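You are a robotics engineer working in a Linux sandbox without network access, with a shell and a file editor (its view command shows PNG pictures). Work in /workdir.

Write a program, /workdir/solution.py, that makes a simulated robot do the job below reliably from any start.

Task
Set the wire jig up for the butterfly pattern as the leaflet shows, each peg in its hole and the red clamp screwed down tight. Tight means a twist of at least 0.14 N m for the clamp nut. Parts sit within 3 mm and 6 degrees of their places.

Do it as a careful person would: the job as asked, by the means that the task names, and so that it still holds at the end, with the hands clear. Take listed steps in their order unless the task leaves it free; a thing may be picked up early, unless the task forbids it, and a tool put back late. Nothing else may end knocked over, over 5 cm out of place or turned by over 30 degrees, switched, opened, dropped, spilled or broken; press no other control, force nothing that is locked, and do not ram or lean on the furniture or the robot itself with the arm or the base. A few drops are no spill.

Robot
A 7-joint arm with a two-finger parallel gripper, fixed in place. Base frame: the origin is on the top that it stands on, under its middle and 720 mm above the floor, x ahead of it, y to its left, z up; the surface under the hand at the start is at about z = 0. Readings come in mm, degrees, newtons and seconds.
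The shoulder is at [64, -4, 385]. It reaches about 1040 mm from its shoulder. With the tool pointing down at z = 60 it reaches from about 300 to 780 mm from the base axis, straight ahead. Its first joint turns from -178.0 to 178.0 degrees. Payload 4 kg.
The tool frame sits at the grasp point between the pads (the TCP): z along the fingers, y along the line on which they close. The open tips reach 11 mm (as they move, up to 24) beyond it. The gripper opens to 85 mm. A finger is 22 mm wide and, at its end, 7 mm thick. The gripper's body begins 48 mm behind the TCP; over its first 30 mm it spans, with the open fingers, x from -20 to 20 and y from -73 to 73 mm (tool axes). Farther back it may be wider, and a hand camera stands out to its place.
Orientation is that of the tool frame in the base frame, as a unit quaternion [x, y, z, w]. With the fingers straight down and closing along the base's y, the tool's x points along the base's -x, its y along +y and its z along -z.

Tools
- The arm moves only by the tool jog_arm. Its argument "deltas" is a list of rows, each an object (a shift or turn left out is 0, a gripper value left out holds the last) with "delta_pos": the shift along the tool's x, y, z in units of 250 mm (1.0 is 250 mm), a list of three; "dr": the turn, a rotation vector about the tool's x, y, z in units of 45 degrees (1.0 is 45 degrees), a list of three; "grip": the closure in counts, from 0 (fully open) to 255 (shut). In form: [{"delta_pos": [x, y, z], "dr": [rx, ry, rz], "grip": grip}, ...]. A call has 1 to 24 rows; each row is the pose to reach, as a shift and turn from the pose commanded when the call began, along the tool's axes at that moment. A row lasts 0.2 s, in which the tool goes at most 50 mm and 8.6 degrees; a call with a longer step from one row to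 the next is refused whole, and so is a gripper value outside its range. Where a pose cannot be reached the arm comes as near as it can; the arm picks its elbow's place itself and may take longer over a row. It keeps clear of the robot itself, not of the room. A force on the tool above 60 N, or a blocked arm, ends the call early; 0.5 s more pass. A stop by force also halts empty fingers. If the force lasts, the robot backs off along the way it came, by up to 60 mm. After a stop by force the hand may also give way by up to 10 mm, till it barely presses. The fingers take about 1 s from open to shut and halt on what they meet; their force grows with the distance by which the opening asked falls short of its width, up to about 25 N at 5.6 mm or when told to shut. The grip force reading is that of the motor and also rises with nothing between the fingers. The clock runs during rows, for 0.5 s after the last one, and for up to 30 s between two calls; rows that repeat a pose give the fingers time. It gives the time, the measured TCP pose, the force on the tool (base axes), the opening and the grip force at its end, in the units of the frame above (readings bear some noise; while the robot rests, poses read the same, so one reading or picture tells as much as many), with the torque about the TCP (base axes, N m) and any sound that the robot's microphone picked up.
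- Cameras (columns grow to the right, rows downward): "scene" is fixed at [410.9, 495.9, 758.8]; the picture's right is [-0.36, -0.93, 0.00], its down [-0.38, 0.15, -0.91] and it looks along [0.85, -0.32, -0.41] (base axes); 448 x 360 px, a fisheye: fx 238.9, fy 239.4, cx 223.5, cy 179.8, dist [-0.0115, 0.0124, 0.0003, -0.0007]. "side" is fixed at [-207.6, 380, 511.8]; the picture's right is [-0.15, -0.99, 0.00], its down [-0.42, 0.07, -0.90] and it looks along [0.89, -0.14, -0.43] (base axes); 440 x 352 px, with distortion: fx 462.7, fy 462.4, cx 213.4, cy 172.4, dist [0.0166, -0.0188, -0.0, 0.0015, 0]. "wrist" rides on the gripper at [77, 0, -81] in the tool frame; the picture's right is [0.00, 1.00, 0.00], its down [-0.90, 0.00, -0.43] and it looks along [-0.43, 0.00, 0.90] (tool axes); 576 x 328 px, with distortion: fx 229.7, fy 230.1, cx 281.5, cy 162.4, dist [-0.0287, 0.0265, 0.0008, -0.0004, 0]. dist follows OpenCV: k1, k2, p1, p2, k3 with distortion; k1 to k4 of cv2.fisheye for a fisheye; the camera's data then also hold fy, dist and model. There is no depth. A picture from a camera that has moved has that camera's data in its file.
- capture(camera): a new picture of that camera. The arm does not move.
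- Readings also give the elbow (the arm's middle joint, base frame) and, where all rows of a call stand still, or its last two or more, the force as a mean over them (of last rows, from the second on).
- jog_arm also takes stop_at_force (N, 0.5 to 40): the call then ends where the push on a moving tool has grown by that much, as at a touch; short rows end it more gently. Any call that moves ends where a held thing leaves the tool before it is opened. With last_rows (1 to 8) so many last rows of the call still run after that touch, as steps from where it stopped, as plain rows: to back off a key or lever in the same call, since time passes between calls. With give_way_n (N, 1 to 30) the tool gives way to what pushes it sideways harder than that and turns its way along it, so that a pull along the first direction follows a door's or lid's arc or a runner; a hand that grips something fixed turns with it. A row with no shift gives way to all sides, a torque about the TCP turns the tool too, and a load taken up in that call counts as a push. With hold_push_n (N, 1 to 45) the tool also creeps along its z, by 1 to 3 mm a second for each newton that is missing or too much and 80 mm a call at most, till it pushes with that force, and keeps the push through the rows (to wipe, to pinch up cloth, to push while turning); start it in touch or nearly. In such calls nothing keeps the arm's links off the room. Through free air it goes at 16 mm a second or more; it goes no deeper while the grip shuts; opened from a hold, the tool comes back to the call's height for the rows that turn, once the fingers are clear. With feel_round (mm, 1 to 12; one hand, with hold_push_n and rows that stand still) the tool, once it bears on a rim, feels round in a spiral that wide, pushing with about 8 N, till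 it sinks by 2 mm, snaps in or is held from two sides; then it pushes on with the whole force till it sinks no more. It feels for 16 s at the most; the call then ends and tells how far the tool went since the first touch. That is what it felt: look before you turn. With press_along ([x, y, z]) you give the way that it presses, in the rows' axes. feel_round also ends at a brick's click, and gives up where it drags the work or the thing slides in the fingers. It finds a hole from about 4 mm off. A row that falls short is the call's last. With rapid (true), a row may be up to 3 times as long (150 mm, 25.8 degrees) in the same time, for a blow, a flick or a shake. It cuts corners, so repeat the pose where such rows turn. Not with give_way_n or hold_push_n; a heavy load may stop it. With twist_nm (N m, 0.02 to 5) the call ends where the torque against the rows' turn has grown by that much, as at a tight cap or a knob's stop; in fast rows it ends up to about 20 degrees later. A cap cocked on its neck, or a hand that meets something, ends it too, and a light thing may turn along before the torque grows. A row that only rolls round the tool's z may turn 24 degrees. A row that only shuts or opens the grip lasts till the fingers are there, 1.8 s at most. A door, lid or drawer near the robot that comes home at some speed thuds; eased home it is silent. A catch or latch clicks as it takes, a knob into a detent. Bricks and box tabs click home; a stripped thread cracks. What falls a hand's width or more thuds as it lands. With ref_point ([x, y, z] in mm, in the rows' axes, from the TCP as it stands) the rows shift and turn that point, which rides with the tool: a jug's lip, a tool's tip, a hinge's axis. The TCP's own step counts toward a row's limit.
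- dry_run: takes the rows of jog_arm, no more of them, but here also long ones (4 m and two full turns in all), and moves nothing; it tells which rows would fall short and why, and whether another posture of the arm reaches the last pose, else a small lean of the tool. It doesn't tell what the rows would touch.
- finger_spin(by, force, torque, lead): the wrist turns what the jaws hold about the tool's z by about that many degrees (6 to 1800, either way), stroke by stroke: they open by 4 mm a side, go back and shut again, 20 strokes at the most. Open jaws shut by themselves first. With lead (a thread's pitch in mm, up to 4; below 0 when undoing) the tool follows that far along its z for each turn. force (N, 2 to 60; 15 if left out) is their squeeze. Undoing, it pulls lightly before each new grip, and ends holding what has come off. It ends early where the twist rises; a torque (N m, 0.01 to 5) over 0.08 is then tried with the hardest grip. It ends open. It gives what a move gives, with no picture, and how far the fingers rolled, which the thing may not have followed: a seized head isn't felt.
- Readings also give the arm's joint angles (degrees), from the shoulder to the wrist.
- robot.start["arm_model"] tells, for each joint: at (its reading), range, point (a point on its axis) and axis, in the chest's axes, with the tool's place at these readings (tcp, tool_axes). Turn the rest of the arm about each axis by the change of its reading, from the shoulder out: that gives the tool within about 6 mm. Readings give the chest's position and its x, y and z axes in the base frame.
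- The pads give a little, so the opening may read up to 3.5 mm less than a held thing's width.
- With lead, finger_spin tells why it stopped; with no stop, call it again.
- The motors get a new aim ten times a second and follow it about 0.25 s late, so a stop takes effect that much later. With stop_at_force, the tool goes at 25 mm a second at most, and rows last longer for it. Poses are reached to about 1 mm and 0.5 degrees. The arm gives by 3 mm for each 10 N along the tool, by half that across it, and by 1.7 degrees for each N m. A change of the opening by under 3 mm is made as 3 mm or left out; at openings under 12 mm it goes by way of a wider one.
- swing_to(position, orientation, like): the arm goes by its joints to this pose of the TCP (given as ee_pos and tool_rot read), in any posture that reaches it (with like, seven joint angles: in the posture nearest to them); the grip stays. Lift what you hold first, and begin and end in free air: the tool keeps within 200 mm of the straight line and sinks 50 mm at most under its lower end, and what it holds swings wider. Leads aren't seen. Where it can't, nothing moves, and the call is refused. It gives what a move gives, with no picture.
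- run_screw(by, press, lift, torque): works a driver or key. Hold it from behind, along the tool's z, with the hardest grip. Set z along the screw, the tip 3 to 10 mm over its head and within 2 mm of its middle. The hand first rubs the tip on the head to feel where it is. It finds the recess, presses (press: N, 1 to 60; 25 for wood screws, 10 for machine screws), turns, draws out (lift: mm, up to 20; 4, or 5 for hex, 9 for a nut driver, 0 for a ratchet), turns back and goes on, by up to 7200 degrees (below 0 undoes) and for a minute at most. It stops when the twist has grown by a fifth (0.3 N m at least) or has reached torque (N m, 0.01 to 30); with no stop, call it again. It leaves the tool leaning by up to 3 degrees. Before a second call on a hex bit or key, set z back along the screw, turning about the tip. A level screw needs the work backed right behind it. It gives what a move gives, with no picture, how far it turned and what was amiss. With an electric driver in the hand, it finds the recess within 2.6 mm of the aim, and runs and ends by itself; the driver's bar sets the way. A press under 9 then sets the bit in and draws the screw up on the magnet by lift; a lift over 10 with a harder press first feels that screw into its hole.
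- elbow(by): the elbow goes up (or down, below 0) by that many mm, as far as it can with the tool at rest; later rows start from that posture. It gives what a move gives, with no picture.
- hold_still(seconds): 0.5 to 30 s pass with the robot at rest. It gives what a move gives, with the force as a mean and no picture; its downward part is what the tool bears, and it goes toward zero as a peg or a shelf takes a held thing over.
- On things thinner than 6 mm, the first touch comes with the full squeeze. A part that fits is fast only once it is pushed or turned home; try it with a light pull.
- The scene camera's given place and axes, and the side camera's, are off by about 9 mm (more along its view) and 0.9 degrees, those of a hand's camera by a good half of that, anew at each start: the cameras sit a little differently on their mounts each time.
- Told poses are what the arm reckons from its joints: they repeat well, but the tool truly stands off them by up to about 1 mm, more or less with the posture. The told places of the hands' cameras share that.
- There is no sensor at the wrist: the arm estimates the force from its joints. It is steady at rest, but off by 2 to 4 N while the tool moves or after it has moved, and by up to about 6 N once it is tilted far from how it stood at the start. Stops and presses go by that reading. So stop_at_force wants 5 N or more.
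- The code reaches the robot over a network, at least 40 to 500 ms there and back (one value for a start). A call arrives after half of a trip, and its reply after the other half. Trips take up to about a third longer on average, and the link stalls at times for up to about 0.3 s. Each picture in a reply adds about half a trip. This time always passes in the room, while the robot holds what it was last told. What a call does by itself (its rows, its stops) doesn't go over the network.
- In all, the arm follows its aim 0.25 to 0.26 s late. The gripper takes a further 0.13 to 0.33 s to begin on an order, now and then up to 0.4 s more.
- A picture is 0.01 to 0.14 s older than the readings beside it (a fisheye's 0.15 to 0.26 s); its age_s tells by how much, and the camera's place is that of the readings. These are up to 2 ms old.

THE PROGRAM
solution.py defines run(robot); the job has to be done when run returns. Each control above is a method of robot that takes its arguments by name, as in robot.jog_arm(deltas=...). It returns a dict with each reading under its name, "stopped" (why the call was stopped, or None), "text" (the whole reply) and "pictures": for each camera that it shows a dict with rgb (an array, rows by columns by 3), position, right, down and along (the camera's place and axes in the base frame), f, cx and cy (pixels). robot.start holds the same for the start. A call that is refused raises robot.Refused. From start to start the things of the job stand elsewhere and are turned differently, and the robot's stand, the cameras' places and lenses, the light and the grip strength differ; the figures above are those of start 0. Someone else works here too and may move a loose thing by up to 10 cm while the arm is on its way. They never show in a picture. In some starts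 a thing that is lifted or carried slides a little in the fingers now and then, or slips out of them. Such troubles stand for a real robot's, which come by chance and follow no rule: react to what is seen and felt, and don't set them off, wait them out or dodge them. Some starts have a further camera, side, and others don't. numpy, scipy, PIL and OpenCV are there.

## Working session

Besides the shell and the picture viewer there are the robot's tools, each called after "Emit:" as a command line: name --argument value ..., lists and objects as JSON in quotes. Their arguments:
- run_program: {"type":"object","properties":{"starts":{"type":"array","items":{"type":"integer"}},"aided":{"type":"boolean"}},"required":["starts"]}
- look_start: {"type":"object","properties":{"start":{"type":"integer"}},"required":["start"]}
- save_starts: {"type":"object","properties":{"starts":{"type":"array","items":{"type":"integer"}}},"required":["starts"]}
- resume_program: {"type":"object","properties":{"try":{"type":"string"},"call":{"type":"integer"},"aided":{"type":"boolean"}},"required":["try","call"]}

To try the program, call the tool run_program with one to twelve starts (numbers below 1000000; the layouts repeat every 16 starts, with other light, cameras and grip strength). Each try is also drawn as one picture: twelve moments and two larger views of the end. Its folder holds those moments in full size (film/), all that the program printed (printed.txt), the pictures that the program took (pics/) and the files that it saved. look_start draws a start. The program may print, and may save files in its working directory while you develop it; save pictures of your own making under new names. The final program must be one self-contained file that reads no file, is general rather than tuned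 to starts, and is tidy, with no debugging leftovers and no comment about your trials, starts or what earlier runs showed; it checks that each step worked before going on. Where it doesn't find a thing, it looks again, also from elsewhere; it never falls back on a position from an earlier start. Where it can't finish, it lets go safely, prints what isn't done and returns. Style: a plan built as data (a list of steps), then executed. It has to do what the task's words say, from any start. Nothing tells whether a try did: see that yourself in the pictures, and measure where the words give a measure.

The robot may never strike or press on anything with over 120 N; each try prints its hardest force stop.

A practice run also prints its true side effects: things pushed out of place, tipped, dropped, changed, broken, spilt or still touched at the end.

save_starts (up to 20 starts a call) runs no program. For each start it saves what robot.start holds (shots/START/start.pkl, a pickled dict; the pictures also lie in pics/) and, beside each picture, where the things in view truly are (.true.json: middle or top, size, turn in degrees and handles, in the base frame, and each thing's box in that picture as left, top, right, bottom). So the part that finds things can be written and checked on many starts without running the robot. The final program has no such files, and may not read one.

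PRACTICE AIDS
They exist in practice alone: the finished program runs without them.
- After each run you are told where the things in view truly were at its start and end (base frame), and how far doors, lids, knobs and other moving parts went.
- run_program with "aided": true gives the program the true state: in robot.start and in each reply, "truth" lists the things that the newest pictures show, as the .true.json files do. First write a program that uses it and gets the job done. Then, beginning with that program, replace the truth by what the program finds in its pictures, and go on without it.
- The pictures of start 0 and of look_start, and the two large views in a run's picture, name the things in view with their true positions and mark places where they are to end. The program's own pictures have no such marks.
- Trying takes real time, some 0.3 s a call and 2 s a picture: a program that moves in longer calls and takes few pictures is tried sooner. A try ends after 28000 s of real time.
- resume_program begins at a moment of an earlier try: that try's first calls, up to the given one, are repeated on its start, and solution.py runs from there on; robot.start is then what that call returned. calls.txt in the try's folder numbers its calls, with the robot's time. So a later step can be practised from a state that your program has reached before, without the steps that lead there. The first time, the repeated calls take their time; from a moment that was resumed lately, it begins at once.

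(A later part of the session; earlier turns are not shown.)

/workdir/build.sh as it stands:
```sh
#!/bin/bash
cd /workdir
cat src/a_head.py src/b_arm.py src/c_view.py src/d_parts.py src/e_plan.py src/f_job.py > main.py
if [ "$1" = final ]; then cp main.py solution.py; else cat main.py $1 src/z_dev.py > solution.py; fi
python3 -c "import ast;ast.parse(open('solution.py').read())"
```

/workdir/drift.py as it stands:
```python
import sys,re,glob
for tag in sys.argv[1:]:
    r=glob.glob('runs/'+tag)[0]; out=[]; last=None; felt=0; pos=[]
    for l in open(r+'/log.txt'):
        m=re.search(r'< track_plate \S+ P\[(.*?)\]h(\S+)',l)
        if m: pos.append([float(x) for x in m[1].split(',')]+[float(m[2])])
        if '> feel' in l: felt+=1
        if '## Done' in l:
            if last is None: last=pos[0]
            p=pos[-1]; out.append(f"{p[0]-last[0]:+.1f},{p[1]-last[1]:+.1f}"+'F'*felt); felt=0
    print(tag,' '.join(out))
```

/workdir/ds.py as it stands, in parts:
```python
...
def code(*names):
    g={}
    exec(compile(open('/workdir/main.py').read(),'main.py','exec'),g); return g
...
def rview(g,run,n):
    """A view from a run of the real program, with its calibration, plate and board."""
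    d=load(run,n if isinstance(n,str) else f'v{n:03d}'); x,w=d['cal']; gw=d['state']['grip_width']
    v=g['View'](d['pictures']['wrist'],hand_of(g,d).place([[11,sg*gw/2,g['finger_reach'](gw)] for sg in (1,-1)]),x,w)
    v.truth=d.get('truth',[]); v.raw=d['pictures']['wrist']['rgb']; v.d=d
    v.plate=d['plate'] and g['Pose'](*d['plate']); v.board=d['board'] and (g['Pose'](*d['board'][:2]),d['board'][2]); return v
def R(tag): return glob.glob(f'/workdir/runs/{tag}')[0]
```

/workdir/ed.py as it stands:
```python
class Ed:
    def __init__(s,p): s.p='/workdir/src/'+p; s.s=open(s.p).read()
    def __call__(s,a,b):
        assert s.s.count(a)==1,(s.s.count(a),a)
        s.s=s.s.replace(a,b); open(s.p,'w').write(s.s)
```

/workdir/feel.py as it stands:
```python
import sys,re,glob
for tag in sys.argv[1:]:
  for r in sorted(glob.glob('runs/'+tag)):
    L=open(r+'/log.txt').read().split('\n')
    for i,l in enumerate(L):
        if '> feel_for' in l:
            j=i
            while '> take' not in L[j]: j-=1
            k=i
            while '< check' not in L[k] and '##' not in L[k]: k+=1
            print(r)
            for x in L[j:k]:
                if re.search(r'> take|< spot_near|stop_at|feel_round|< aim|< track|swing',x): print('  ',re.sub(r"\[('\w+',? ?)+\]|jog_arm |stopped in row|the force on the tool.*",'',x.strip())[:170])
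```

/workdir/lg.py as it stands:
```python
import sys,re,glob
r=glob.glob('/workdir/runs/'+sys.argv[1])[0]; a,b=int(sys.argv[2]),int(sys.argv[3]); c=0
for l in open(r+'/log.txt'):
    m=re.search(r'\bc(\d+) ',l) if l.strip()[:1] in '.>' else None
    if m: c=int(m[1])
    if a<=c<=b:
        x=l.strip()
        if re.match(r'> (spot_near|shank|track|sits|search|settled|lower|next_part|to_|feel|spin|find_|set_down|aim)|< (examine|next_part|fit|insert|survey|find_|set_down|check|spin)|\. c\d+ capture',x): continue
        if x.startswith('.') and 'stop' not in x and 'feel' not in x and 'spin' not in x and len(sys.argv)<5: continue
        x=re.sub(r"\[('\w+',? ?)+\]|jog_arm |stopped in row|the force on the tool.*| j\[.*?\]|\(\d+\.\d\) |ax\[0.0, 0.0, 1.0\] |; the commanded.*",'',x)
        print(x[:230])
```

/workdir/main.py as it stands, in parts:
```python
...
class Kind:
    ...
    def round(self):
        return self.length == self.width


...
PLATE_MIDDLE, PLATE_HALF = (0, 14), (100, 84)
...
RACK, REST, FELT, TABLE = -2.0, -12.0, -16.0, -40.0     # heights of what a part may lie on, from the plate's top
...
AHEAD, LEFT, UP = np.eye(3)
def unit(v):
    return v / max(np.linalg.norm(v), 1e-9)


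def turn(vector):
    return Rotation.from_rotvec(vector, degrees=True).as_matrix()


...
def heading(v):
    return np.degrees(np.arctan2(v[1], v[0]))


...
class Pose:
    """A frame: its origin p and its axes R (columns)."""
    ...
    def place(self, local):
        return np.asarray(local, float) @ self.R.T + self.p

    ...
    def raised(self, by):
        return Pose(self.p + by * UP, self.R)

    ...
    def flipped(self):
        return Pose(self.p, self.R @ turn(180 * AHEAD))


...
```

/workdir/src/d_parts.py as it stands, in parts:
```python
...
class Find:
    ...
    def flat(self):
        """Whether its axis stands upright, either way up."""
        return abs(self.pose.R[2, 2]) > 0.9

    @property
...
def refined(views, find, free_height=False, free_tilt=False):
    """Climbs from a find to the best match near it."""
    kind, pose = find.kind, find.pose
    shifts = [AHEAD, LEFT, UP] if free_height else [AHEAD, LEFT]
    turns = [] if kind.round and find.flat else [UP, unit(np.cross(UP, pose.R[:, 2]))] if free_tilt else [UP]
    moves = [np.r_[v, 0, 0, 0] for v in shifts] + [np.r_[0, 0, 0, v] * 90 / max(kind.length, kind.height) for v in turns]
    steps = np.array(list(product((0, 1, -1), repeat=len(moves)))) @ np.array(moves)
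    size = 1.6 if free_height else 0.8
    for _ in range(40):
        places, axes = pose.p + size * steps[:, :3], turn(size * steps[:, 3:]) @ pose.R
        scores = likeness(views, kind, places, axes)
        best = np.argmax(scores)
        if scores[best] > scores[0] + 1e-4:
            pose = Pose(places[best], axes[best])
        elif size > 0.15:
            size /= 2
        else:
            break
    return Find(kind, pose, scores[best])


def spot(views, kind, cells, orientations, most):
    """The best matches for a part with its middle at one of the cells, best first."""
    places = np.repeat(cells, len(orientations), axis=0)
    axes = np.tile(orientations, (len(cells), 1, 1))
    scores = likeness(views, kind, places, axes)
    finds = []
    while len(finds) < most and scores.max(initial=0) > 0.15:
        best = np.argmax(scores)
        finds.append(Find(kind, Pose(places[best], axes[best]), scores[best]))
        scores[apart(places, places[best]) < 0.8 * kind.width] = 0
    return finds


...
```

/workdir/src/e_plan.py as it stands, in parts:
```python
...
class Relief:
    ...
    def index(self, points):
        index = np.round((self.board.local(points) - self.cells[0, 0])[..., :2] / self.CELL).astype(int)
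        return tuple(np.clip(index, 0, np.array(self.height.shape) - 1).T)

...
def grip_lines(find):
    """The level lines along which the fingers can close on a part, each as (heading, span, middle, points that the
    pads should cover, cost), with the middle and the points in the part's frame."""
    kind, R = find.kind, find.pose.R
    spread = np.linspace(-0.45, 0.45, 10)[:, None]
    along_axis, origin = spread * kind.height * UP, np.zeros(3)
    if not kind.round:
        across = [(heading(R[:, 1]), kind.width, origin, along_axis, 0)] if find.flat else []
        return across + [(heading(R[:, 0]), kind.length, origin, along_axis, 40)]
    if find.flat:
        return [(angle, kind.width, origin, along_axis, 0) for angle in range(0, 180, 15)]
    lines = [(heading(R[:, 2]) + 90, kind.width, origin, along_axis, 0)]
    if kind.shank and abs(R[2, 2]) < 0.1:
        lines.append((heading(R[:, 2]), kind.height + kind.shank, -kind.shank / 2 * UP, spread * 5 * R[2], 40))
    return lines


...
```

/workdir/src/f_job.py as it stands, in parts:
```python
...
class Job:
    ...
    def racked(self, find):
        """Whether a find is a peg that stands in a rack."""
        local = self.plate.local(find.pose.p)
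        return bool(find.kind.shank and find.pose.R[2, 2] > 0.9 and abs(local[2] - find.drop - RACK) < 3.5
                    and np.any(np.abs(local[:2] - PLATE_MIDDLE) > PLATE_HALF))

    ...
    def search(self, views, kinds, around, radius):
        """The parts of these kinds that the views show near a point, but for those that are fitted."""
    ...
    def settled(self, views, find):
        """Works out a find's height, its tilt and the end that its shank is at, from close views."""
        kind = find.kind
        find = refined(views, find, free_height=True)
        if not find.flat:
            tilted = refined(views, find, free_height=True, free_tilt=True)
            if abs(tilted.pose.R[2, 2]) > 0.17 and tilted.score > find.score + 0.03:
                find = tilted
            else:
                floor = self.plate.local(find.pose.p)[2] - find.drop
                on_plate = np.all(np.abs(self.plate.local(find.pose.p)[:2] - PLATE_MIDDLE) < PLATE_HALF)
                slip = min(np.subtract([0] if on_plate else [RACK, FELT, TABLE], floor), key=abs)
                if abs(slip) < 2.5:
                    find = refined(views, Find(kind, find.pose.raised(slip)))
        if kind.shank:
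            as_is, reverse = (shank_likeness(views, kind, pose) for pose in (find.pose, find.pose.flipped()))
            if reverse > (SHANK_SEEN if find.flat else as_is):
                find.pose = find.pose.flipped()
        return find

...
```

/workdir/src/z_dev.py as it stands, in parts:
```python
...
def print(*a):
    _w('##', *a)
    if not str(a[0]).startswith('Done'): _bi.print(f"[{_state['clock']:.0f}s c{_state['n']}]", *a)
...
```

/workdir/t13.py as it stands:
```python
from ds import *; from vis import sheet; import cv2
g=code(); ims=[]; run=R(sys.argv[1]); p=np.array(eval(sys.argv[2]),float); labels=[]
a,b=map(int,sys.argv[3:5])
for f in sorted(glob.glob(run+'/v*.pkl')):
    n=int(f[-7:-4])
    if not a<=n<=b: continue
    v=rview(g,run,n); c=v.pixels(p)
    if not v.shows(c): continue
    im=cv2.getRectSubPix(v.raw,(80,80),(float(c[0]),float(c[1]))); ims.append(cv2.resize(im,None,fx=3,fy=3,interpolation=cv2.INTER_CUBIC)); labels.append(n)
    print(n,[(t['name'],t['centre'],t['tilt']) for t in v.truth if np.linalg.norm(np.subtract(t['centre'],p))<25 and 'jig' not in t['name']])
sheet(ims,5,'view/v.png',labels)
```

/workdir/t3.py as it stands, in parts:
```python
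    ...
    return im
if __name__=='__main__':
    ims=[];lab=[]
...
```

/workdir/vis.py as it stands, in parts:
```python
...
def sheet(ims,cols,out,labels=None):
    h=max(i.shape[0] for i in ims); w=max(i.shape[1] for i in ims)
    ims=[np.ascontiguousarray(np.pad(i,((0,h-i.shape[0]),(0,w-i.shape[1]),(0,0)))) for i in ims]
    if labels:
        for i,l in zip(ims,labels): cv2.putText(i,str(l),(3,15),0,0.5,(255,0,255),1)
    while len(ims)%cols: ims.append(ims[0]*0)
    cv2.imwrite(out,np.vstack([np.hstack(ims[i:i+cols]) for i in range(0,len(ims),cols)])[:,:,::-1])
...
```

Emit:
run_program --starts '[10,11,12,14]' --aided true

```text
start 10: the program ran to its end; ended at 1108 s after 438 calls; force stops 0; side effects: none; picture: runs/019_start10/film.png
truly, at the start (base frame, mm): large peg middle [705.0, 140.0, 42.0], turned -180.0 degrees; large peg middle [305.0, 140.0, 42.0], turned -180.0 degrees; medium peg middle [763.0, 140.0, 42.0], turned -180.0 degrees; medium peg middle [363.0, 140.0, 42.0], turned -180.0 degrees; medium peg middle [705.0, 198.0, 42.0], turned -180.0 degrees; medium peg middle [305.0, 198.0, 42.0], turned -180.0 degrees; small peg middle [763.0, 198.0, 42.0], turned 180.0 degrees; small peg middle [363.0, 198.0, 42.0], turned 180.0 degrees; small peg middle [705.0, 256.0, 42.0], turned 180.0 degrees; small peg middle [305.0, 256.0, 42.0], turned 180.0 degrees; small peg middle [763.0, 256.0, 42.0], turned 180.0 degrees; small peg middle [363.0, 256.0, 42.0], turned 180.0 degrees; wire clamp middle [734.0, 68.0, 34.0], turned 180.0 degrees; clamp nut middle [334.0, 68.0, 34.0], turned 180.0 degrees
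truly, at the end (base frame, mm): large peg middle [594.0, 129.0, 44.0], turned -177.0 degrees; large peg middle [474.0, 129.0, 44.0], turned 165.0 degrees; medium peg middle [574.0, 209.0, 44.0], turned -178.0 degrees; medium peg middle [534.0, 149.0, 44.0], turned 165.0 degrees; medium peg middle [534.0, 189.0, 44.0], turned -176.0 degrees; medium peg middle [494.0, 209.0, 44.0], turned 165.0 degrees; small peg middle [574.0, 169.0, 44.0], turned -168.0 degrees; small peg middle [514.0, 109.0, 44.0], turned -180.0 degrees; small peg middle [554.0, 109.0, 44.0], turned -167.0 degrees; small peg middle [454.0, 169.0, 44.0], turned 166.0 degrees; small peg middle [614.0, 169.0, 44.0], turned -179.0 degrees; small peg middle [494.0, 169.0, 44.0], turned 143.0 degrees; wire clamp middle [534.0, 239.0, 45.0], turned -180.0 degrees; clamp nut middle [534.0, 240.0, 56.0], turned 178.0 degrees; wire jig plate middle [534.0, 173.0, 43.0], turned 180.0 degrees; wire jig project board middle [534.0, 153.0, 19.0], turned 180.0 degrees
[105s c40] DROP large peg at [134. -23.]
[105s c40] The large peg did not reach its place.
[209s c88] DROP medium peg at [229. -20.]
[209s c88] The medium peg did not reach its place.
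[272s c120] DROP medium peg at [171.  38.]
[272s c120] The medium peg did not reach its place.
[363s c167] DROP medium peg at [-226.   42.]
[363s c167] The medium peg did not reach its place.
[486s c221] DROP small peg at [227.  38.]
[486s c221] The small peg did not reach its place.
[549s c253] DROP small peg at [ 20. -50.]
[549s c253] The small peg did not reach its place.
[610s c285] DROP small peg at [-169.   41.]
[610s c285] The small peg did not reach its place.
[673s c317] DROP small peg at [-39.  10.]
[673s c317] The small peg did not reach its place.
[735s c349] DROP small peg at [-227.   99.]
[735s c349] The small peg did not reach its place.
[1108s c438] The butterfly pattern is set up and the clamp is tight.
felt 3

start 11: the program ran to its end; ended at 1098 s after 488 calls; force stops 0; side effects: none; picture: runs/019_start11/film.png
truly, at the start (base frame, mm): large peg middle [705.0, 140.0, 42.0], turned -180.0 degrees; large peg middle [305.0, 140.0, 42.0], turned -180.0 degrees; medium peg middle [763.0, 140.0, 42.0], turned -180.0 degrees; medium peg middle [363.0, 140.0, 42.0], turned -180.0 degrees; medium peg middle [705.0, 198.0, 42.0], turned -180.0 degrees; medium peg middle [305.0, 198.0, 42.0], turned -180.0 degrees; small peg middle [763.0, 198.0, 42.0], turned 180.0 degrees; small peg middle [363.0, 198.0, 42.0], turned 180.0 degrees; small peg middle [705.0, 256.0, 42.0], turned 180.0 degrees; small peg middle [305.0, 256.0, 42.0], turned 180.0 degrees; small peg middle [763.0, 256.0, 42.0], turned 180.0 degrees; small peg middle [363.0, 256.0, 42.0], turned 180.0 degrees; wire clamp middle [734.0, 68.0, 34.0], turned 180.0 degrees; clamp nut middle [334.0, 68.0, 34.0], turned 180.0 degrees; wire jig leaflet middle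 [534.0, -122.0, 133.0], turned 180.0 degrees
truly, at the end (base frame, mm): large peg middle [595.0, 129.0, 44.0], turned -179.0 degrees; large peg middle [475.0, 129.0, 44.0], turned 165.0 degrees; medium peg middle [575.0, 209.0, 44.0], turned -170.0 degrees; medium peg middle [535.0, 149.0, 44.0], turned 172.0 degrees; medium peg middle [535.0, 189.0, 44.0], turned -177.0 degrees; medium peg middle [495.0, 209.0, 44.0], turned 177.0 degrees; small peg middle [555.0, 109.0, 44.0], turned -180.0 degrees; small peg middle [495.0, 169.0, 44.0], turned 177.0 degrees; small peg middle [515.0, 109.0, 44.0], turned -180.0 degrees; small peg middle [615.0, 169.0, 44.0], turned 146.0 degrees; small peg middle [574.0, 169.0, 44.0], turned 157.0 degrees; small peg middle [455.0, 169.0, 44.0], turned 165.0 degrees; wire clamp middle [534.0, 241.0, 45.0], turned 180.0 degrees; clamp nut middle [535.0, 240.0, 56.0], turned -170.0 degrees; wire jig plate middle [535.0, 173.0, 43.0], turned 180.0 degrees; wire jig project board middle [534.0, 153.0, 19.0], turned 180.0 degrees
[158s c72] DROP medium peg at [40. 50.]
[158s c72] The medium peg did not reach its place.
[207s c104] DROP medium peg at [171.  38.]
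[207s c104] The medium peg did not reach its place.
[258s c136] DROP medium peg at [-169.  -17.]
[258s c136] The medium peg did not reach its place.
[308s c168] DROP medium peg at [-189.   44.]
[308s c168] The medium peg did not reach its place.
[375s c207] DROP small peg at [82. 10.]
[375s c207] The small peg did not reach its place.
[425s c239] DROP small peg at [124.  49.]
[425s c239] The small peg did not reach its place.
[456s c253] Laying the small peg on the felt for a better grip.
[496s c269] Laying the small peg on the felt for a better grip.
[616s c333] DROP small peg at [-169.   40.]
[616s c333] The small peg did not reach its place.
[726s c400] DROP clamp at [129. -30.]
[726s c400] The clamp did not reach its place.
[823s c441] DROP clamp nut at [-197.  -89.]
[823s c441] The clamp nut did not reach its place.
[1098s c488] The butterfly pattern is set up and the clamp is tight.
felt 5

start 12: the program ran to its end; ended at 1033 s after 453 calls; force stops 0; side effects: none; picture: runs/019_start12/film.png
truly, at the start (base frame, mm): large peg middle [705.0, 140.0, 42.0], turned -180.0 degrees; large peg middle [305.0, 140.0, 42.0], turned -180.0 degrees; medium peg middle [763.0, 140.0, 42.0], turned -180.0 degrees; medium peg middle [363.0, 140.0, 42.0], turned -180.0 degrees; medium peg middle [705.0, 198.0, 42.0], turned -180.0 degrees; medium peg middle [305.0, 198.0, 42.0], turned -180.0 degrees; small peg middle [763.0, 198.0, 42.0], turned 180.0 degrees; small peg middle [363.0, 198.0, 42.0], turned 180.0 degrees; small peg middle [705.0, 256.0, 42.0], turned 180.0 degrees; small peg middle [305.0, 256.0, 42.0], turned 180.0 degrees; small peg middle [763.0, 256.0, 42.0], turned 180.0 degrees; small peg middle [363.0, 256.0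, 42.0], turned 180.0 degrees; wire clamp middle [734.0, 68.0, 34.0], turned 180.0 degrees; clamp nut middle [334.0, 68.0, 34.0], turned 180.0 degrees; wire jig plate middle [534.0, 173.0, 43.0], turned 180.0 degrees; wire jig project board middle [534.0, 153.0, 19.0], turned 180.0 degrees
truly, at the end (base frame, mm): large peg middle [590.0, 128.0, 44.0], turned -177.0 degrees; large peg middle [471.0, 123.0, 44.0], turned 168.0 degrees; medium peg middle [567.0, 207.0, 44.0], turned -172.0 degrees; medium peg middle [530.0, 146.0, 44.0], turned 168.0 degrees; medium peg middle [528.0, 186.0, 44.0], turned -177.0 degrees; medium peg middle [487.0, 204.0, 44.0], turned 175.0 degrees; small peg middle [551.0, 106.0, 44.0], turned -155.0 degrees; small peg middle [489.0, 164.0, 44.0], turned 168.0 degrees; small peg middle [511.0, 105.0, 44.0], turned -177.0 degrees; small peg middle [609.0, 169.0, 44.0], turned 138.0 degrees; small peg middle [569.0, 167.0, 44.0], turned -172.0 degrees; small peg middle [449.0, 162.0, 44.0], turned 170.0 degrees; wire clamp middle [525.0, 236.0, 45.0], turned -178.0 degrees; clamp nut middle [526.0, 236.0, 56.0], turned -176.0 degrees; wire jig plate middle [528.0, 169.0, 43.0], turned -178.0 degrees; wire jig project board middle [534.0, 153.0, 19.0], turned 180.0 degrees
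[131s c70] DROP medium peg at [229. -20.]
[131s c70] The medium peg did not reach its place.
[244s c134] DROP medium peg at [-37.  51.]
[244s c134] The medium peg did not reach its place.
[304s c172] DROP small peg at [82. 10.]
[304s c172] The small peg did not reach its place.
[331s c186] Laying the small peg on the felt for a better grip.
[413s c234] DROP small peg at [ 19. -50.]
[413s c234] The small peg did not reach its place.
[570s c326] DROP small peg at [-92.  23.]
[570s c326] The small peg did not reach its place.
[632s c364] DROP clamp at [86.  7.]
[632s c364] The clamp did not reach its place.
[1033s c453] The butterfly pattern is set up and the clamp is tight.
felt 7

start 14: the program ran to its end; ended at 983 s after 422 calls; force stops 0; side effects: none; picture: runs/019_start14/film.png
truly, at the start (base frame, mm): large peg middle [705.0, 140.0, 42.0], turned -180.0 degrees; large peg middle [305.0, 140.0, 42.0], turned -180.0 degrees; medium peg middle [763.0, 140.0, 42.0], turned -180.0 degrees; medium peg middle [363.0, 140.0, 42.0], turned -180.0 degrees; medium peg middle [705.0, 198.0, 42.0], turned -180.0 degrees; medium peg middle [305.0, 198.0, 42.0], turned -180.0 degrees; small peg middle [763.0, 198.0, 42.0], turned 180.0 degrees; small peg middle [363.0, 198.0, 42.0], turned 180.0 degrees; small peg middle [705.0, 256.0, 42.0], turned 180.0 degrees; small peg middle [305.0, 256.0, 42.0], turned 180.0 degrees; small peg middle [763.0, 256.0, 42.0], turned 180.0 degrees; small peg middle [363.0, 256.0, 42.0], turned 180.0 degrees; wire clamp middle [734.0, 68.0, 34.0], turned 180.0 degrees; clamp nut middle [334.0, 68.0, 34.0], turned 180.0 degrees; wire jig plate middle [534.0, 173.0, 43.0], turned 180.0 degrees; wire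 jig project board middle [534.0, 153.0, 19.0], turned 180.0 degrees
truly, at the end (base frame, mm): large peg middle [594.0, 129.0, 44.0], turned -180.0 degrees; large peg middle [474.0, 129.0, 44.0], turned 165.0 degrees; medium peg middle [575.0, 209.0, 44.0], turned 180.0 degrees; medium peg middle [534.0, 149.0, 44.0], turned 172.0 degrees; medium peg middle [534.0, 189.0, 44.0], turned 180.0 degrees; medium peg middle [494.0, 209.0, 44.0], turned 7.0 degrees; small peg middle [574.0, 169.0, 44.0], turned -158.0 degrees; small peg middle [494.0, 169.0, 44.0], turned 167.0 degrees; small peg middle [554.0, 109.0, 44.0], turned 145.0 degrees; small peg middle [455.0, 169.0, 44.0], turned 170.0 degrees; small peg middle [614.0, 169.0, 44.0], turned -156.0 degrees; small peg middle [514.0, 109.0, 44.0], turned 150.0 degrees; wire clamp middle [534.0, 240.0, 45.0], turned 180.0 degrees; clamp nut middle [534.0, 240.0, 56.0], turned -175.0 degrees; wire jig plate middle [534.0, 173.0, 43.0], turned 180.0 degrees; wire jig project board middle [534.0, 153.0, 19.0], turned 180.0 degrees
[189s c100] DROP medium peg at [-169.  -18.]
[189s c100] The medium peg did not reach its place.
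[243s c132] DROP medium peg at [-37.  51.]
[243s c132] The medium peg did not reach its place.
[279s c146] Laying the medium peg on the felt for a better grip.
[360s c181] DROP small peg at [226.  97.]
[360s c181] The small peg did not reach its place.
[440s c220] DROP small peg at [227.  39.]
[440s c220] The small peg did not reach its place.
[511s c254] DROP small peg at [ 20. -50.]
[511s c254] The small peg did not reach its place.
[586s c301] DROP small peg at [-38.  10.]
[586s c301] The small peg did not reach its place.
[636s c333] DROP small peg at [-228.   99.]
[636s c333] The small peg did not reach its place.
[983s c422] The butterfly pattern is set up and the clamp is tight.
felt 4
```

```bash
cd /workdir; python3 drift.py 019_start{10,11,12,14}; python3 feel.py 019_start12 | cut -c1-150 | tail -60
```

```text
019_start10 +0.2,-0.4F +0.0,-0.1 +0.4,+0.0 +0.3,-0.1 +0.1,-0.1 +0.3,+0.0 +0.5,-0.3FF +0.5,-0.3 +0.2,-0.1 +0.0,+0.0 +0.4,+0.1 +0.5,+0.0 +0.6,+0.0 +0.6,+0.0 +0.6,-0.1
019_start11 +0.3,-0.6F +0.4,-0.2 +0.7,-0.5 +0.6,-0.2 +0.2,-0.2 +0.6,+0.0F +0.8,-0.7 +0.5,-0.4F +0.0,-0.3 +0.3,-0.1 +0.5,+0.0 +0.7,-0.2 +1.0,-0.4FF +1.2,-0.3 +1.0,-0.2
019_start12 -0.2,-0.2 -0.2,+0.4 +0.5,+0.0F +0.3,+0.4 +0.2,+0.3 +0.5,+0.4 +0.5,-0.1 +0.4,+0.2 +0.5,+0.1F +0.2,+0.4 +0.5,+0.7 +0.4,+0.9 -4.4,-3.8FFFFF -4.7,-3.7 -4.6,-3.5
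019_start14 -0.1,+0.5 +0.0,+0.1 -0.2,+0.4 +0.0,+0.2 -0.3,+0.1 -0.2,+0.2F +0.0,+0.5FF +0.1,+0.5F +0.0,+0.3 +0.1,+0.1 -0.1,+0.1 +0.0,-0.1 -0.1,+0.2 -0.1,+0.3 -0.2,+0.3
   . c402 t754.6 3  [524.9, 236.3, 70.2] F[-0.6, -1.2, 0.0] w18.0 g23.7 j[37, 54, 16, 93, -21, 35, -10]  3: it sank and bears again, or is held from t
   < track_plate (0.0) P[529.6, 155.7, 40.3]h2.7
   < track_plate (0.0) P[529.8, 155.6, 40.0]h2.8
   < spot_near (0.1) <clamp [525.4, 236.1, 44.5] ax[0.0, 0.0, 1.0] s0.74>
runs/019_start12
   > take t645 c372  <clamp [643.7, 158.9, 43.0] ax[0.0, 0.0, 1.0] s0.43> G(P[643.7, 158.9, 64.4]h25.9 lean0 span18 open32 held[0.0, 0.0, 21.4] c2)
   < spot_near (0.0) <clamp [642.8, 158.9, 43.0] ax[0.0, 0.0, 1.0] s0.66>
   . c375 t652.4 14  [642.2, 158.9, 64.2] F[-0.5, -1.5, 0.9] w32.4 g0.1 j[22, 62, 15, 71, -18, 49, 21]
   < track_plate (0.0) P[535.1, 160.0, 40.0]h0.3
   < aim (0.1) P[534.7, 241.0, 66.1]h0.3
   . c381 t659.9 14  [536.1, 240.4, 83.2] F[0.4, -1.3, 1.1] w18.0 g23.9 j[39, 54, 21, 90, -26, 41, -6]  10: 
   . c382 t677.0 3  [535.9, 240.3, 82.7] F[1.8, 1.1, 7.3] w18.0 g23.6 j[38, 54, 19, 89, -25, 41, -6]  {'the tool went since the first touch': [-0.1, 0
   . c383 t677.8 swing_to 0  [535.8, 240.3, 82.8] F[0.5, -0.6, 1.9] w18.0 g23.9 j[38, 54, 19, 89, -25, 40, -6]
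   < track_plate (0.0) P[535.2, 159.8, 40.0]h0.3
   < aim (0.1) P[534.8, 240.8, 66.0]h0.3
   . c387 t682.6 14  [536.1, 240.3, 83.3] F[-1.1, -0.3, 1.5] w18.0 g23.8 j[38, 54, 19, 88, -24, 42, -8]  10: 
   . c388 t699.8 3  [531.5, 238.7, 81.9] F[-1.5, 2.4, 6.4] w18.0 g23.6 j[37, 54, 18, 90, -24, 40, -8]  {'the tool went since the first touch': [-4.7, 
   . c389 t700.6 swing_to 0  [531.5, 238.5, 82.1] F[-0.7, -1.1, 0.7] w18.0 g23.7 j[37, 54, 18, 90, -24, 40, -8]
   < track_plate (0.0) P[532.7, 158.1, 40.1]h1.6
   < aim (0.1) P[530.4, 239.0, 66.0]h1.6
   . c393 t705.4 15  [531.2, 239.7, 82.0] F[0.8, -0.4, 1.2] w18.0 g24.1 j[38, 54, 18, 90, -22, 40, -7]  11: 
   . c394 t722.6 3  [528.6, 239.3, 80.7] F[-1.0, 1.5, 6.6] w18.0 g23.9 j[37, 53, 17, 91, -22, 39, -8]  {'the tool went since the first touch': [-2.6, 
   . c395 t723.4 swing_to 0  [528.6, 239.2, 80.8] F[0.6, -0.5, -1.5] w18.0 g24.2 j[37, 53, 17, 91, -22, 39, -8]
   < track_plate (0.0) P[531.2, 158.2, 40.3]h2.0
   < aim (0.1) P[528.4, 239.2, 66.3]h0.7
   . c399 t728.1 14  [528.6, 238.6, 81.1] F[-1.0, 0.5, 0.6] w18.0 g23.8 j[37, 53, 17, 91, -22, 39, -9]  10: 
   . c400 t745.2 3  [525.5, 236.4, 78.3] F[-2.4, 2.7, 8.7] w18.0 g23.8 j[36, 53, 16, 92, -22, 37, -10]  {'the tool went since the first touch': [-3.3,
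   . c401 t746.0 swing_to 0  [525.5, 236.3, 78.4] F[-1.7, -0.1, 0.8] w18.0 g23.3 j[36, 53, 16, 92, -21, 37, -10]
   . c402 t754.6 3  [524.9, 236.3, 70.2] F[-0.6, -1.2, 0.0] w18.0 g23.7 j[37, 54, 16, 93, -21, 35, -10]  3: it sank and bears again, or is held from t
   < track_plate (0.0) P[529.6, 155.7, 40.3]h2.7
   < track_plate (0.0) P[529.8, 155.6, 40.0]h2.8
   < spot_near (0.1) <clamp [525.4, 236.1, 44.5] ax[0.0, 0.0, 1.0] s0.74>
runs/019_start12
   > take t645 c372  <clamp [643.7, 158.9, 43.0] ax[0.0, 0.0, 1.0] s0.43> G(P[643.7, 158.9, 64.4]h25.9 lean0 span18 open32 held[0.0, 0.0, 21.4] c2)
   < spot_near (0.0) <clamp [642.8, 158.9, 43.0] ax[0.0, 0.0, 1.0] s0.66>
   . c375 t652.4 14  [642.2, 158.9, 64.2] F[-0.5, -1.5, 0.9] w32.4 g0.1 j[22, 62, 15, 71, -18, 49, 21]
   < track_plate (0.0) P[535.1, 160.0, 40.0]h0.3
   < aim (0.1) P[534.7, 241.0, 66.1]h0.3
   . c381 t659.9 14  [536.1, 240.4, 83.2] F[0.4, -1.3, 1.1] w18.0 g23.9 j[39, 54, 21, 90, -26, 41, -6]  10: 
   . c382 t677.0 3  [535.9, 240.3, 82.7] F[1.8, 1.1, 7.3] w18.0 g23.6 j[38, 54, 19, 89, -25, 41, -6]  {'the tool went since the first touch': [-0.1, 0
   . c383 t677.8 swing_to 0  [535.8, 240.3, 82.8] F[0.5, -0.6, 1.9] w18.0 g23.9 j[38, 54, 19, 89, -25, 40, -6]
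   < track_plate (0.0) P[535.2, 159.8, 40.0]h0.3
   < aim (0.1) P[534.8, 240.8, 66.0]h0.3
   . c387 t682.6 14  [536.1, 240.3, 83.3] F[-1.1, -0.3, 1.5] w18.0 g23.8 j[38, 54, 19, 88, -24, 42, -8]  10: 
   . c388 t699.8 3  [531.5, 238.7, 81.9] F[-1.5, 2.4, 6.4] w18.0 g23.6 j[37, 54, 18, 90, -24, 40, -8]  {'the tool went since the first touch': [-4.7, 
   . c389 t700.6 swing_to 0  [531.5, 238.5, 82.1] F[-0.7, -1.1, 0.7] w18.0 g23.7 j[37, 54, 18, 90, -24, 40, -8]
   < track_plate (0.0) P[532.7, 158.1, 40.1]h1.6
   < aim (0.1) P[530.4, 239.0, 66.0]h1.6
   . c393 t705.4 15  [531.2, 239.7, 82.0] F[0.8, -0.4, 1.2] w18.0 g24.1 j[38, 54, 18, 90, -22, 40, -7]  11: 
   . c394 t722.6 3  [528.6, 239.3, 80.7] F[-1.0, 1.5, 6.6] w18.0 g23.9 j[37, 53, 17, 91, -22, 39, -8]  {'the tool went since the first touch': [-2.6, 
   . c395 t723.4 swing_to 0  [528.6, 239.2, 80.8] F[0.6, -0.5, -1.5] w18.0 g24.2 j[37, 53, 17, 91, -22, 39, -8]
   < track_plate (0.0) P[531.2, 158.2, 40.3]h2.0
   < aim (0.1) P[528.4, 239.2, 66.3]h0.7
   . c399 t728.1 14  [528.6, 238.6, 81.1] F[-1.0, 0.5, 0.6] w18.0 g23.8 j[37, 53, 17, 91, -22, 39, -9]  10: 
   . c400 t745.2 3  [525.5, 236.4, 78.3] F[-2.4, 2.7, 8.7] w18.0 g23.8 j[36, 53, 16, 92, -22, 37, -10]  {'the tool went since the first touch': [-3.3,
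   . c401 t746.0 swing_to 0  [525.5, 236.3, 78.4] F[-1.7, -0.1, 0.8] w18.0 g23.3 j[36, 53, 16, 92, -21, 37, -10]
   . c402 t754.6 3  [524.9, 236.3, 70.2] F[-0.6, -1.2, 0.0] w18.0 g23.7 j[37, 54, 16, 93, -21, 35, -10]  3: it sank and bears again, or is held from t
   < track_plate (0.0) P[529.6, 155.7, 40.3]h2.7
   < track_plate (0.0) P[529.8, 155.6, 40.0]h2.8
   < spot_near (0.1) <clamp [525.4, 236.1, 44.5] ax[0.0, 0.0, 1.0] s0.74>
```

```bash
cd /workdir && python3 t13.py 019_start12 "(642,159,43)" 365 374; cp view/v.png view/v1.png; python3 - <<'E'
from ds import *; from vis import sheet; import cv2
g=code(); ims=[]
for n in (380,386,392,398):
    v=rview(g,R('019_start12'),n); ims.append(cv2.resize(v.raw[120:290,190:380],None,fx=3,fy=3,interpolation=cv2.INTER_CUBIC)); print([(t['centre'],t['yaw'],t['tilt']) for t in v.truth if t['name']=='wire clamp'])
a=cv2.imread('view/v1.png')[:,:,::-1]
sheet(ims[:2],2,'view/v.png'); b=cv2.imread('view/v.png')[:,:,::-1]; sheet([a,b],1,'view/v.png')
E
python3 lg.py 019_start12 364 372
```

```text
368 [('wire clamp', [642.0, 159.0, 41.0], 31)]
370 [('wire clamp', [642.0, 159.0, 41.0], 31)]
372 [('wire clamp', [642.0, 159.0, 41.0], 31)]
374 [('wire clamp', [642.0, 159.0, 41.0], 31)]
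[([535.0, 241.0, 84.0], 179.0, 28)]
[([535.0, 241.0, 85.0], -180.0, 26)]
[([535.0, 240.0, 85.0], 180.0, 24)]
[([531.0, 239.0, 85.0], -180.0, 21)]
## DROP clamp at [86.  7.]
< aim None
## The clamp did not reach its place.
> examine t634 c366  clamp [619.58, 166.61, 40.03]
< track_plate P[534.9, 159.5, 40.2]h0.3
< search [<clamp [643.7, 158.9, 43.0] s0.43>]
< settled <clamp [643.7, 158.9, 43.0] s0.43>
< to_seat W(G(P[643.7, 158.9, 64.4]h25.9 lean0 span18 open32 held[0.0, 0.0, 21.4] c2) put P[534.5, 240.5, 66.4]h0.3 c6 True)
> take t645 c372  <clamp [643.7, 158.9, 43.0] s0.43> G(P[643.7, 158.9, 64.4]h25.9 lean0 span18 open32 held[0.0, 0.0, 21.4] c2)
```

View /workdir/view/v.png

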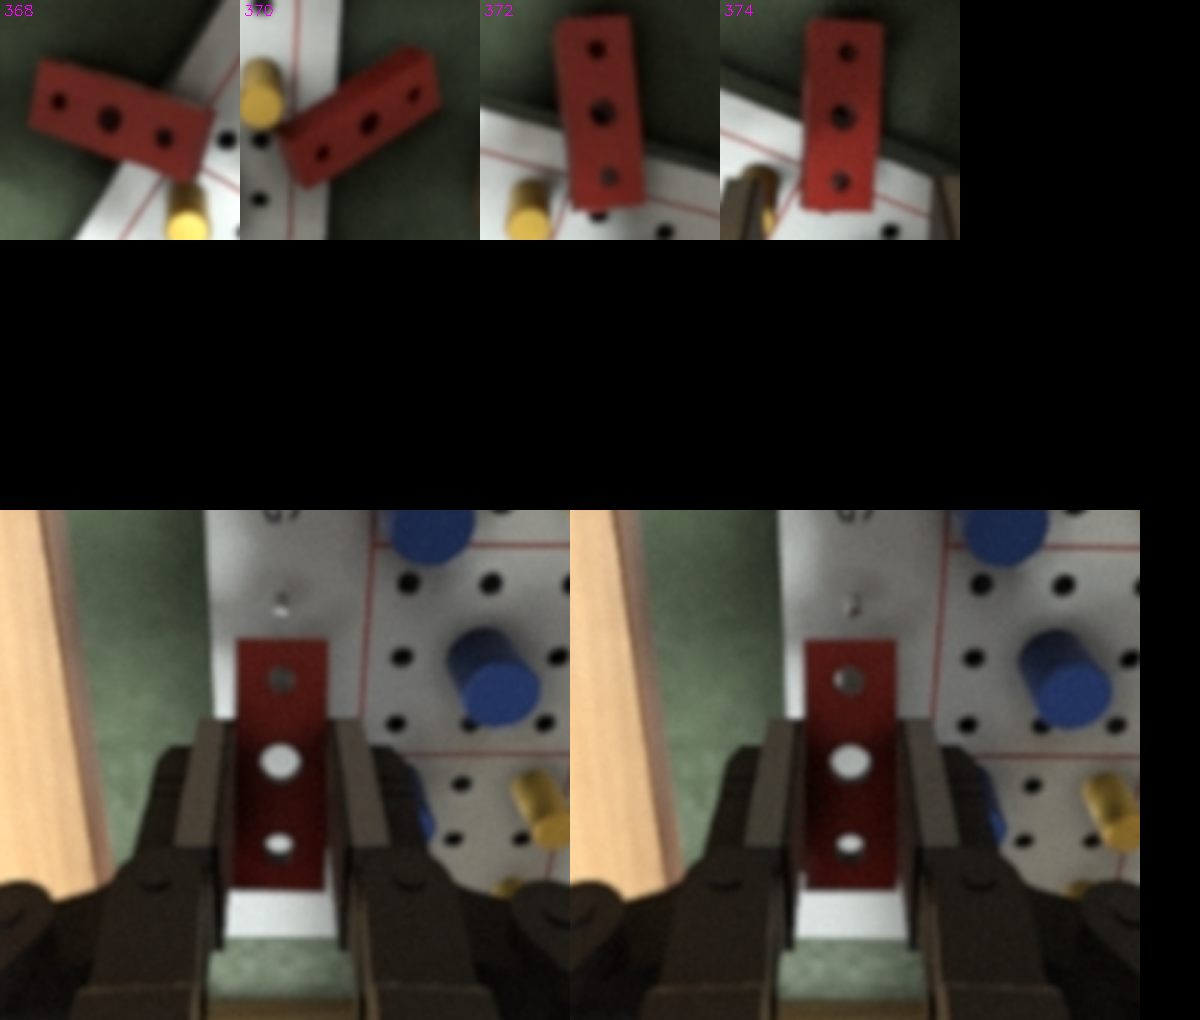

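```bash
cd /workdir && python3 - <<'E'
from ed import Ed
r=Ed('d_parts.py')
r("return abs(self.pose.R[2, 2]) > 0.9\n","return abs(self.pose.R[2, 2]) > 0.985\n")
r("""    kind, pose = find.kind, find.pose
    shifts = [AHEAD, LEFT, UP] if free_height else [AHEAD, LEFT]
    turns = [] if kind.round and find.flat else [UP, unit(np.cross(UP, pose.R[:, 2]))] if free_tilt else [UP]
""","""    kind, pose = find.kind, find.pose
    shifts = [AHEAD, LEFT, UP] if free_height else [AHEAD, LEFT]
    if free_tilt:
        turns = pose.R.T[:2 if kind.round else 3]
    else:
        turns = [] if kind.round and find.flat else [UP]
""")
r("""    steps = np.array(list(product((0, 1, -1), repeat=len(moves)))) @ np.array(moves)
""","""    steps = np.array([signs for signs in product((0, 1, -1), repeat=len(moves)) if np.count_nonzero(signs) < 4]) @ moves
""")
r("""def spot(views""",'''def propped(views, find):
    """The better match of a part that leans on something, or None if it rests squarely."""
    tilts = [turn(angle * axis) for axis in np.eye(3)[:2] for angle in (25, -25)] + [np.eye(3)]
    starts = (Find(find.kind, Pose(find.pose.p, find.pose.R @ tilt)) for tilt in tilts)
    best = max((refined(views, start, True, True) for start in starts), key=lambda f: f.score)
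    upward = np.abs(best.pose.R[2])
    square = max(upward[2], np.hypot(*upward[:2]) if find.kind.round else upward[1]) > 0.985
    return None if square or best.score < find.score + 0.04 else best


def spot(views''')
r=Ed('e_plan.py')
r("""        across = [(heading(R[:, 1]), kind.width, origin, along_axis, 0)] if find.flat else []
        return across + [(heading(R[:, 0]), kind.length, origin, along_axis, 40)]
""","""        return [(heading(R[:, axis]), span, origin, along_axis, cost + 200 * abs(R[2, axis]))
                for axis, span, cost in ((1, kind.width, 0), (0, kind.length, 40)) if abs(R[2, axis]) < 0.7]
""")
r=Ed('f_job.py')
s=r.s; a=s.index("        if not find.flat:\n            tilted"); b=s.index("        if kind.shank:\n            as_is")
r(s[a:b],"""        leaning = propped(views, find)
        if leaning:
            find = leaning
        elif not find.flat:
            local = self.plate.local(find.pose.p)
            floors = [0] if np.all(np.abs(local[:2] - PLATE_MIDDLE) < PLATE_HALF) else [RACK, FELT, TABLE]
            error = min(np.subtract(floors, local[2] - find.drop), key=abs)
            if abs(error) < 2.5:
                find = refined(views, Find(kind, find.pose.raised(error)))
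""")
E
./build.sh; cat > t14.py <<'E'
# replays every examine of the given runs offline and compares with the truth
from ds import *; import time
g=code(); K={k.name:k for k in g['KINDS']}
def job_at(v,done=None):
    j=g['Job'].__new__(g['Job']); j.plate=v.plate; j.board=v.board; j.done=[g['PLAN'][i] for i in v.d['done']]; j.loose=[]; j.failed=[]; j.load=None; j.relief=None; return j
def truth(views,k,p):
    T=[t for v in views for t in v.truth if k.name.split()[-1] in t['name'] and k.name.split()[0] in t['name'] and ('nut' in t['name'])==('nut' in k.name)]
    return min(T,key=lambda t:np.linalg.norm(np.subtract(t['centre'],p)),default=None)
if __name__=='__main__':
  for tag in sys.argv[1:]:
    for run in sorted(glob.glob('runs/'+tag)):
        L=open(run+'/log.txt').read().split('\n')
        for i,l in enumerate(L):
            m=re.search(r'> search .*?\[(V.*?)\] \[(.*?)\] (\[.*?\]) 150',l)
            if not m: continue
            e=next(x for x in L[i::-1] if '> examine' in x); k=K[re.search(r'c\d+  (.*?) \[',e)[1]]
            views=[rview(g,run,int(x.strip()[1:])) for x in m[1].split(',')]; j=job_at(views[-1]); pt=np.array(eval(m[3]))
            fs=[f for f in j.search(views,[K[x.strip()] for x in m[2].split(',')],pt,150) if f.kind==k and g['apart'](f.pose.p,pt)<125]
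            if not fs: print(run[5:],m[1][:4],k.name,'NONE',truth(views,k,pt)); continue
            f=max(fs,key=lambda f:f.score-g['apart'](f.pose.p,pt)/1000-0.4*j.racked(f)); t0=time.time(); s=j.settled(views,f)
            mid=s.pose.place([0,0,-k.shank/2]); t=truth(views,k,mid); tilt=np.degrees(np.arccos(s.pose.R[2,2]))
            err=mid-t['centre']; bad=np.abs(err).max()>2.2 or min(abs(tilt-t['tilt']),abs(180-tilt-t['tilt']) if not k.shank else 99)>6
            if bad or 5<t['tilt']%90<85 or s.score<0.5: print(run[5:],m[1][:4],k.name,f'd{g["apart"](f.pose.p,pt):.0f} s{f.score:.2f}>{s.score:.2f} err',err.round(1),f'tilt {tilt:.0f}/{t["tilt"]} {time.time()-t0:.1f}s','BAD' if bad else '')
E
python3 t14.py '018*' '019*'
```

```text
018_start8 V44, large peg d0 s0.47>0.48 err [-0.9 -0.2 -0.6] tilt 0/0 0.3s 
018_start8 V156 small peg d0 s0.69>0.63 err [-0.8 -0.  10.1] tilt 180/0 0.4s BAD
018_start9 V203 small peg d101 s0.50>0.50 err [1.  1.2 0.7] tilt 90/90 0.3s 
018_start9 V209 small peg d0 s0.41>0.41 err [1.8 1.4 0.7] tilt 90/90 0.3s 
018_start9 V219 small peg d1 s0.41>0.41 err [0.5 1.2 0.7] tilt 90/90 0.3s 
019_start11 V404 clamp d1 s0.56>0.80 err [-0.9 -1.  -0. ] tilt 17/18 1.4s 
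019_start12 V368 clamp d25 s0.43>0.75 err [0.2 0.2 0. ] tilt 30/31 1.2s 
```

```bash
cd /workdir && python3 t13.py 018_start8 "(763,256,50)" 155 162; grep -h -A1 "> shank_likeness" runs/019*/log.txt | grep "< shank" | awk '{print $NF}' | sort -n | awk '{printf "%s ",$1}' | tail -c 700; echo; python3 - <<'E'
from t14 import *
run=R('018_start8'); views=[rview(g,run,n) for n in (156,158,160)]
f=g['spot_near'](views,g['SMALL'],g['Pose']([763,256,48.7],np.eye(3)),4,True); print(f.pose.p,f.score,[g['shank_likeness']([v],g['SMALL'],f.pose.flipped()) for v in views],g['shank_likeness'](views,g['SMALL'],f.pose.flipped()))
E
```

```text
156 [('small peg', [763.0, 256.0, 42.0], 0)]
158 [('small peg', [763.0, 256.0, 42.0], 0)]
160 [('small peg', [763.0, 256.0, 42.0], 0)]
162 [('small peg', [763.0, 256.0, 42.0], 0)]
 -0.11 -0.11 -0.10 -0.10 -0.10 -0.09 -0.09 -0.09 -0.08 -0.08 -0.08 -0.07 -0.07 -0.07 -0.07 -0.07 -0.07 -0.06 -0.06 -0.06 -0.06 -0.06 -0.06 -0.06 -0.06 -0.05 -0.05 -0.04 -0.04 -0.04 -0.04 -0.04 -0.04 -0.03 -0.03 -0.03 -0.03 -0.03 -0.03 -0.02 -0.02 -0.02 -0.02 -0.02 -0.02 -0.02 -0.02 -0.01 -0.01 -0.01 -0.01 -0.00 -0.00 -0.00 0.00 0.00 0.00 0.00 0.00 0.00 0.00 0.00 0.00 0.00 0.00 0.00 0.00 0.00 0.00 0.01 0.01 0.01 0.01 0.01 0.01 0.01 0.01 0.01 0.01 0.01 0.02 0.02 0.02 0.02 0.02 0.02 0.02 0.02 0.02 0.03 0.03 0.03 0.03 0.03 0.03 0.03 0.03 0.04 0.04 0.05 0.05 0.05 0.05 0.05 0.05 0.05 0.05 0.06 0.06 0.06 0.06 0.06 0.06 0.07 0.07 0.07 0.07 0.07 0.07 0.08 0.09 0.13 0.14 0.23 0.28 0.31 0.31 0.35 0.39 
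[762.3 256.1  46.7] 0.6325991967311492 [np.float64(0.11025670772246722), np.float64(0.13653545016828944), np.float64(0.16181621470240337)] 0.18505925576653506
```

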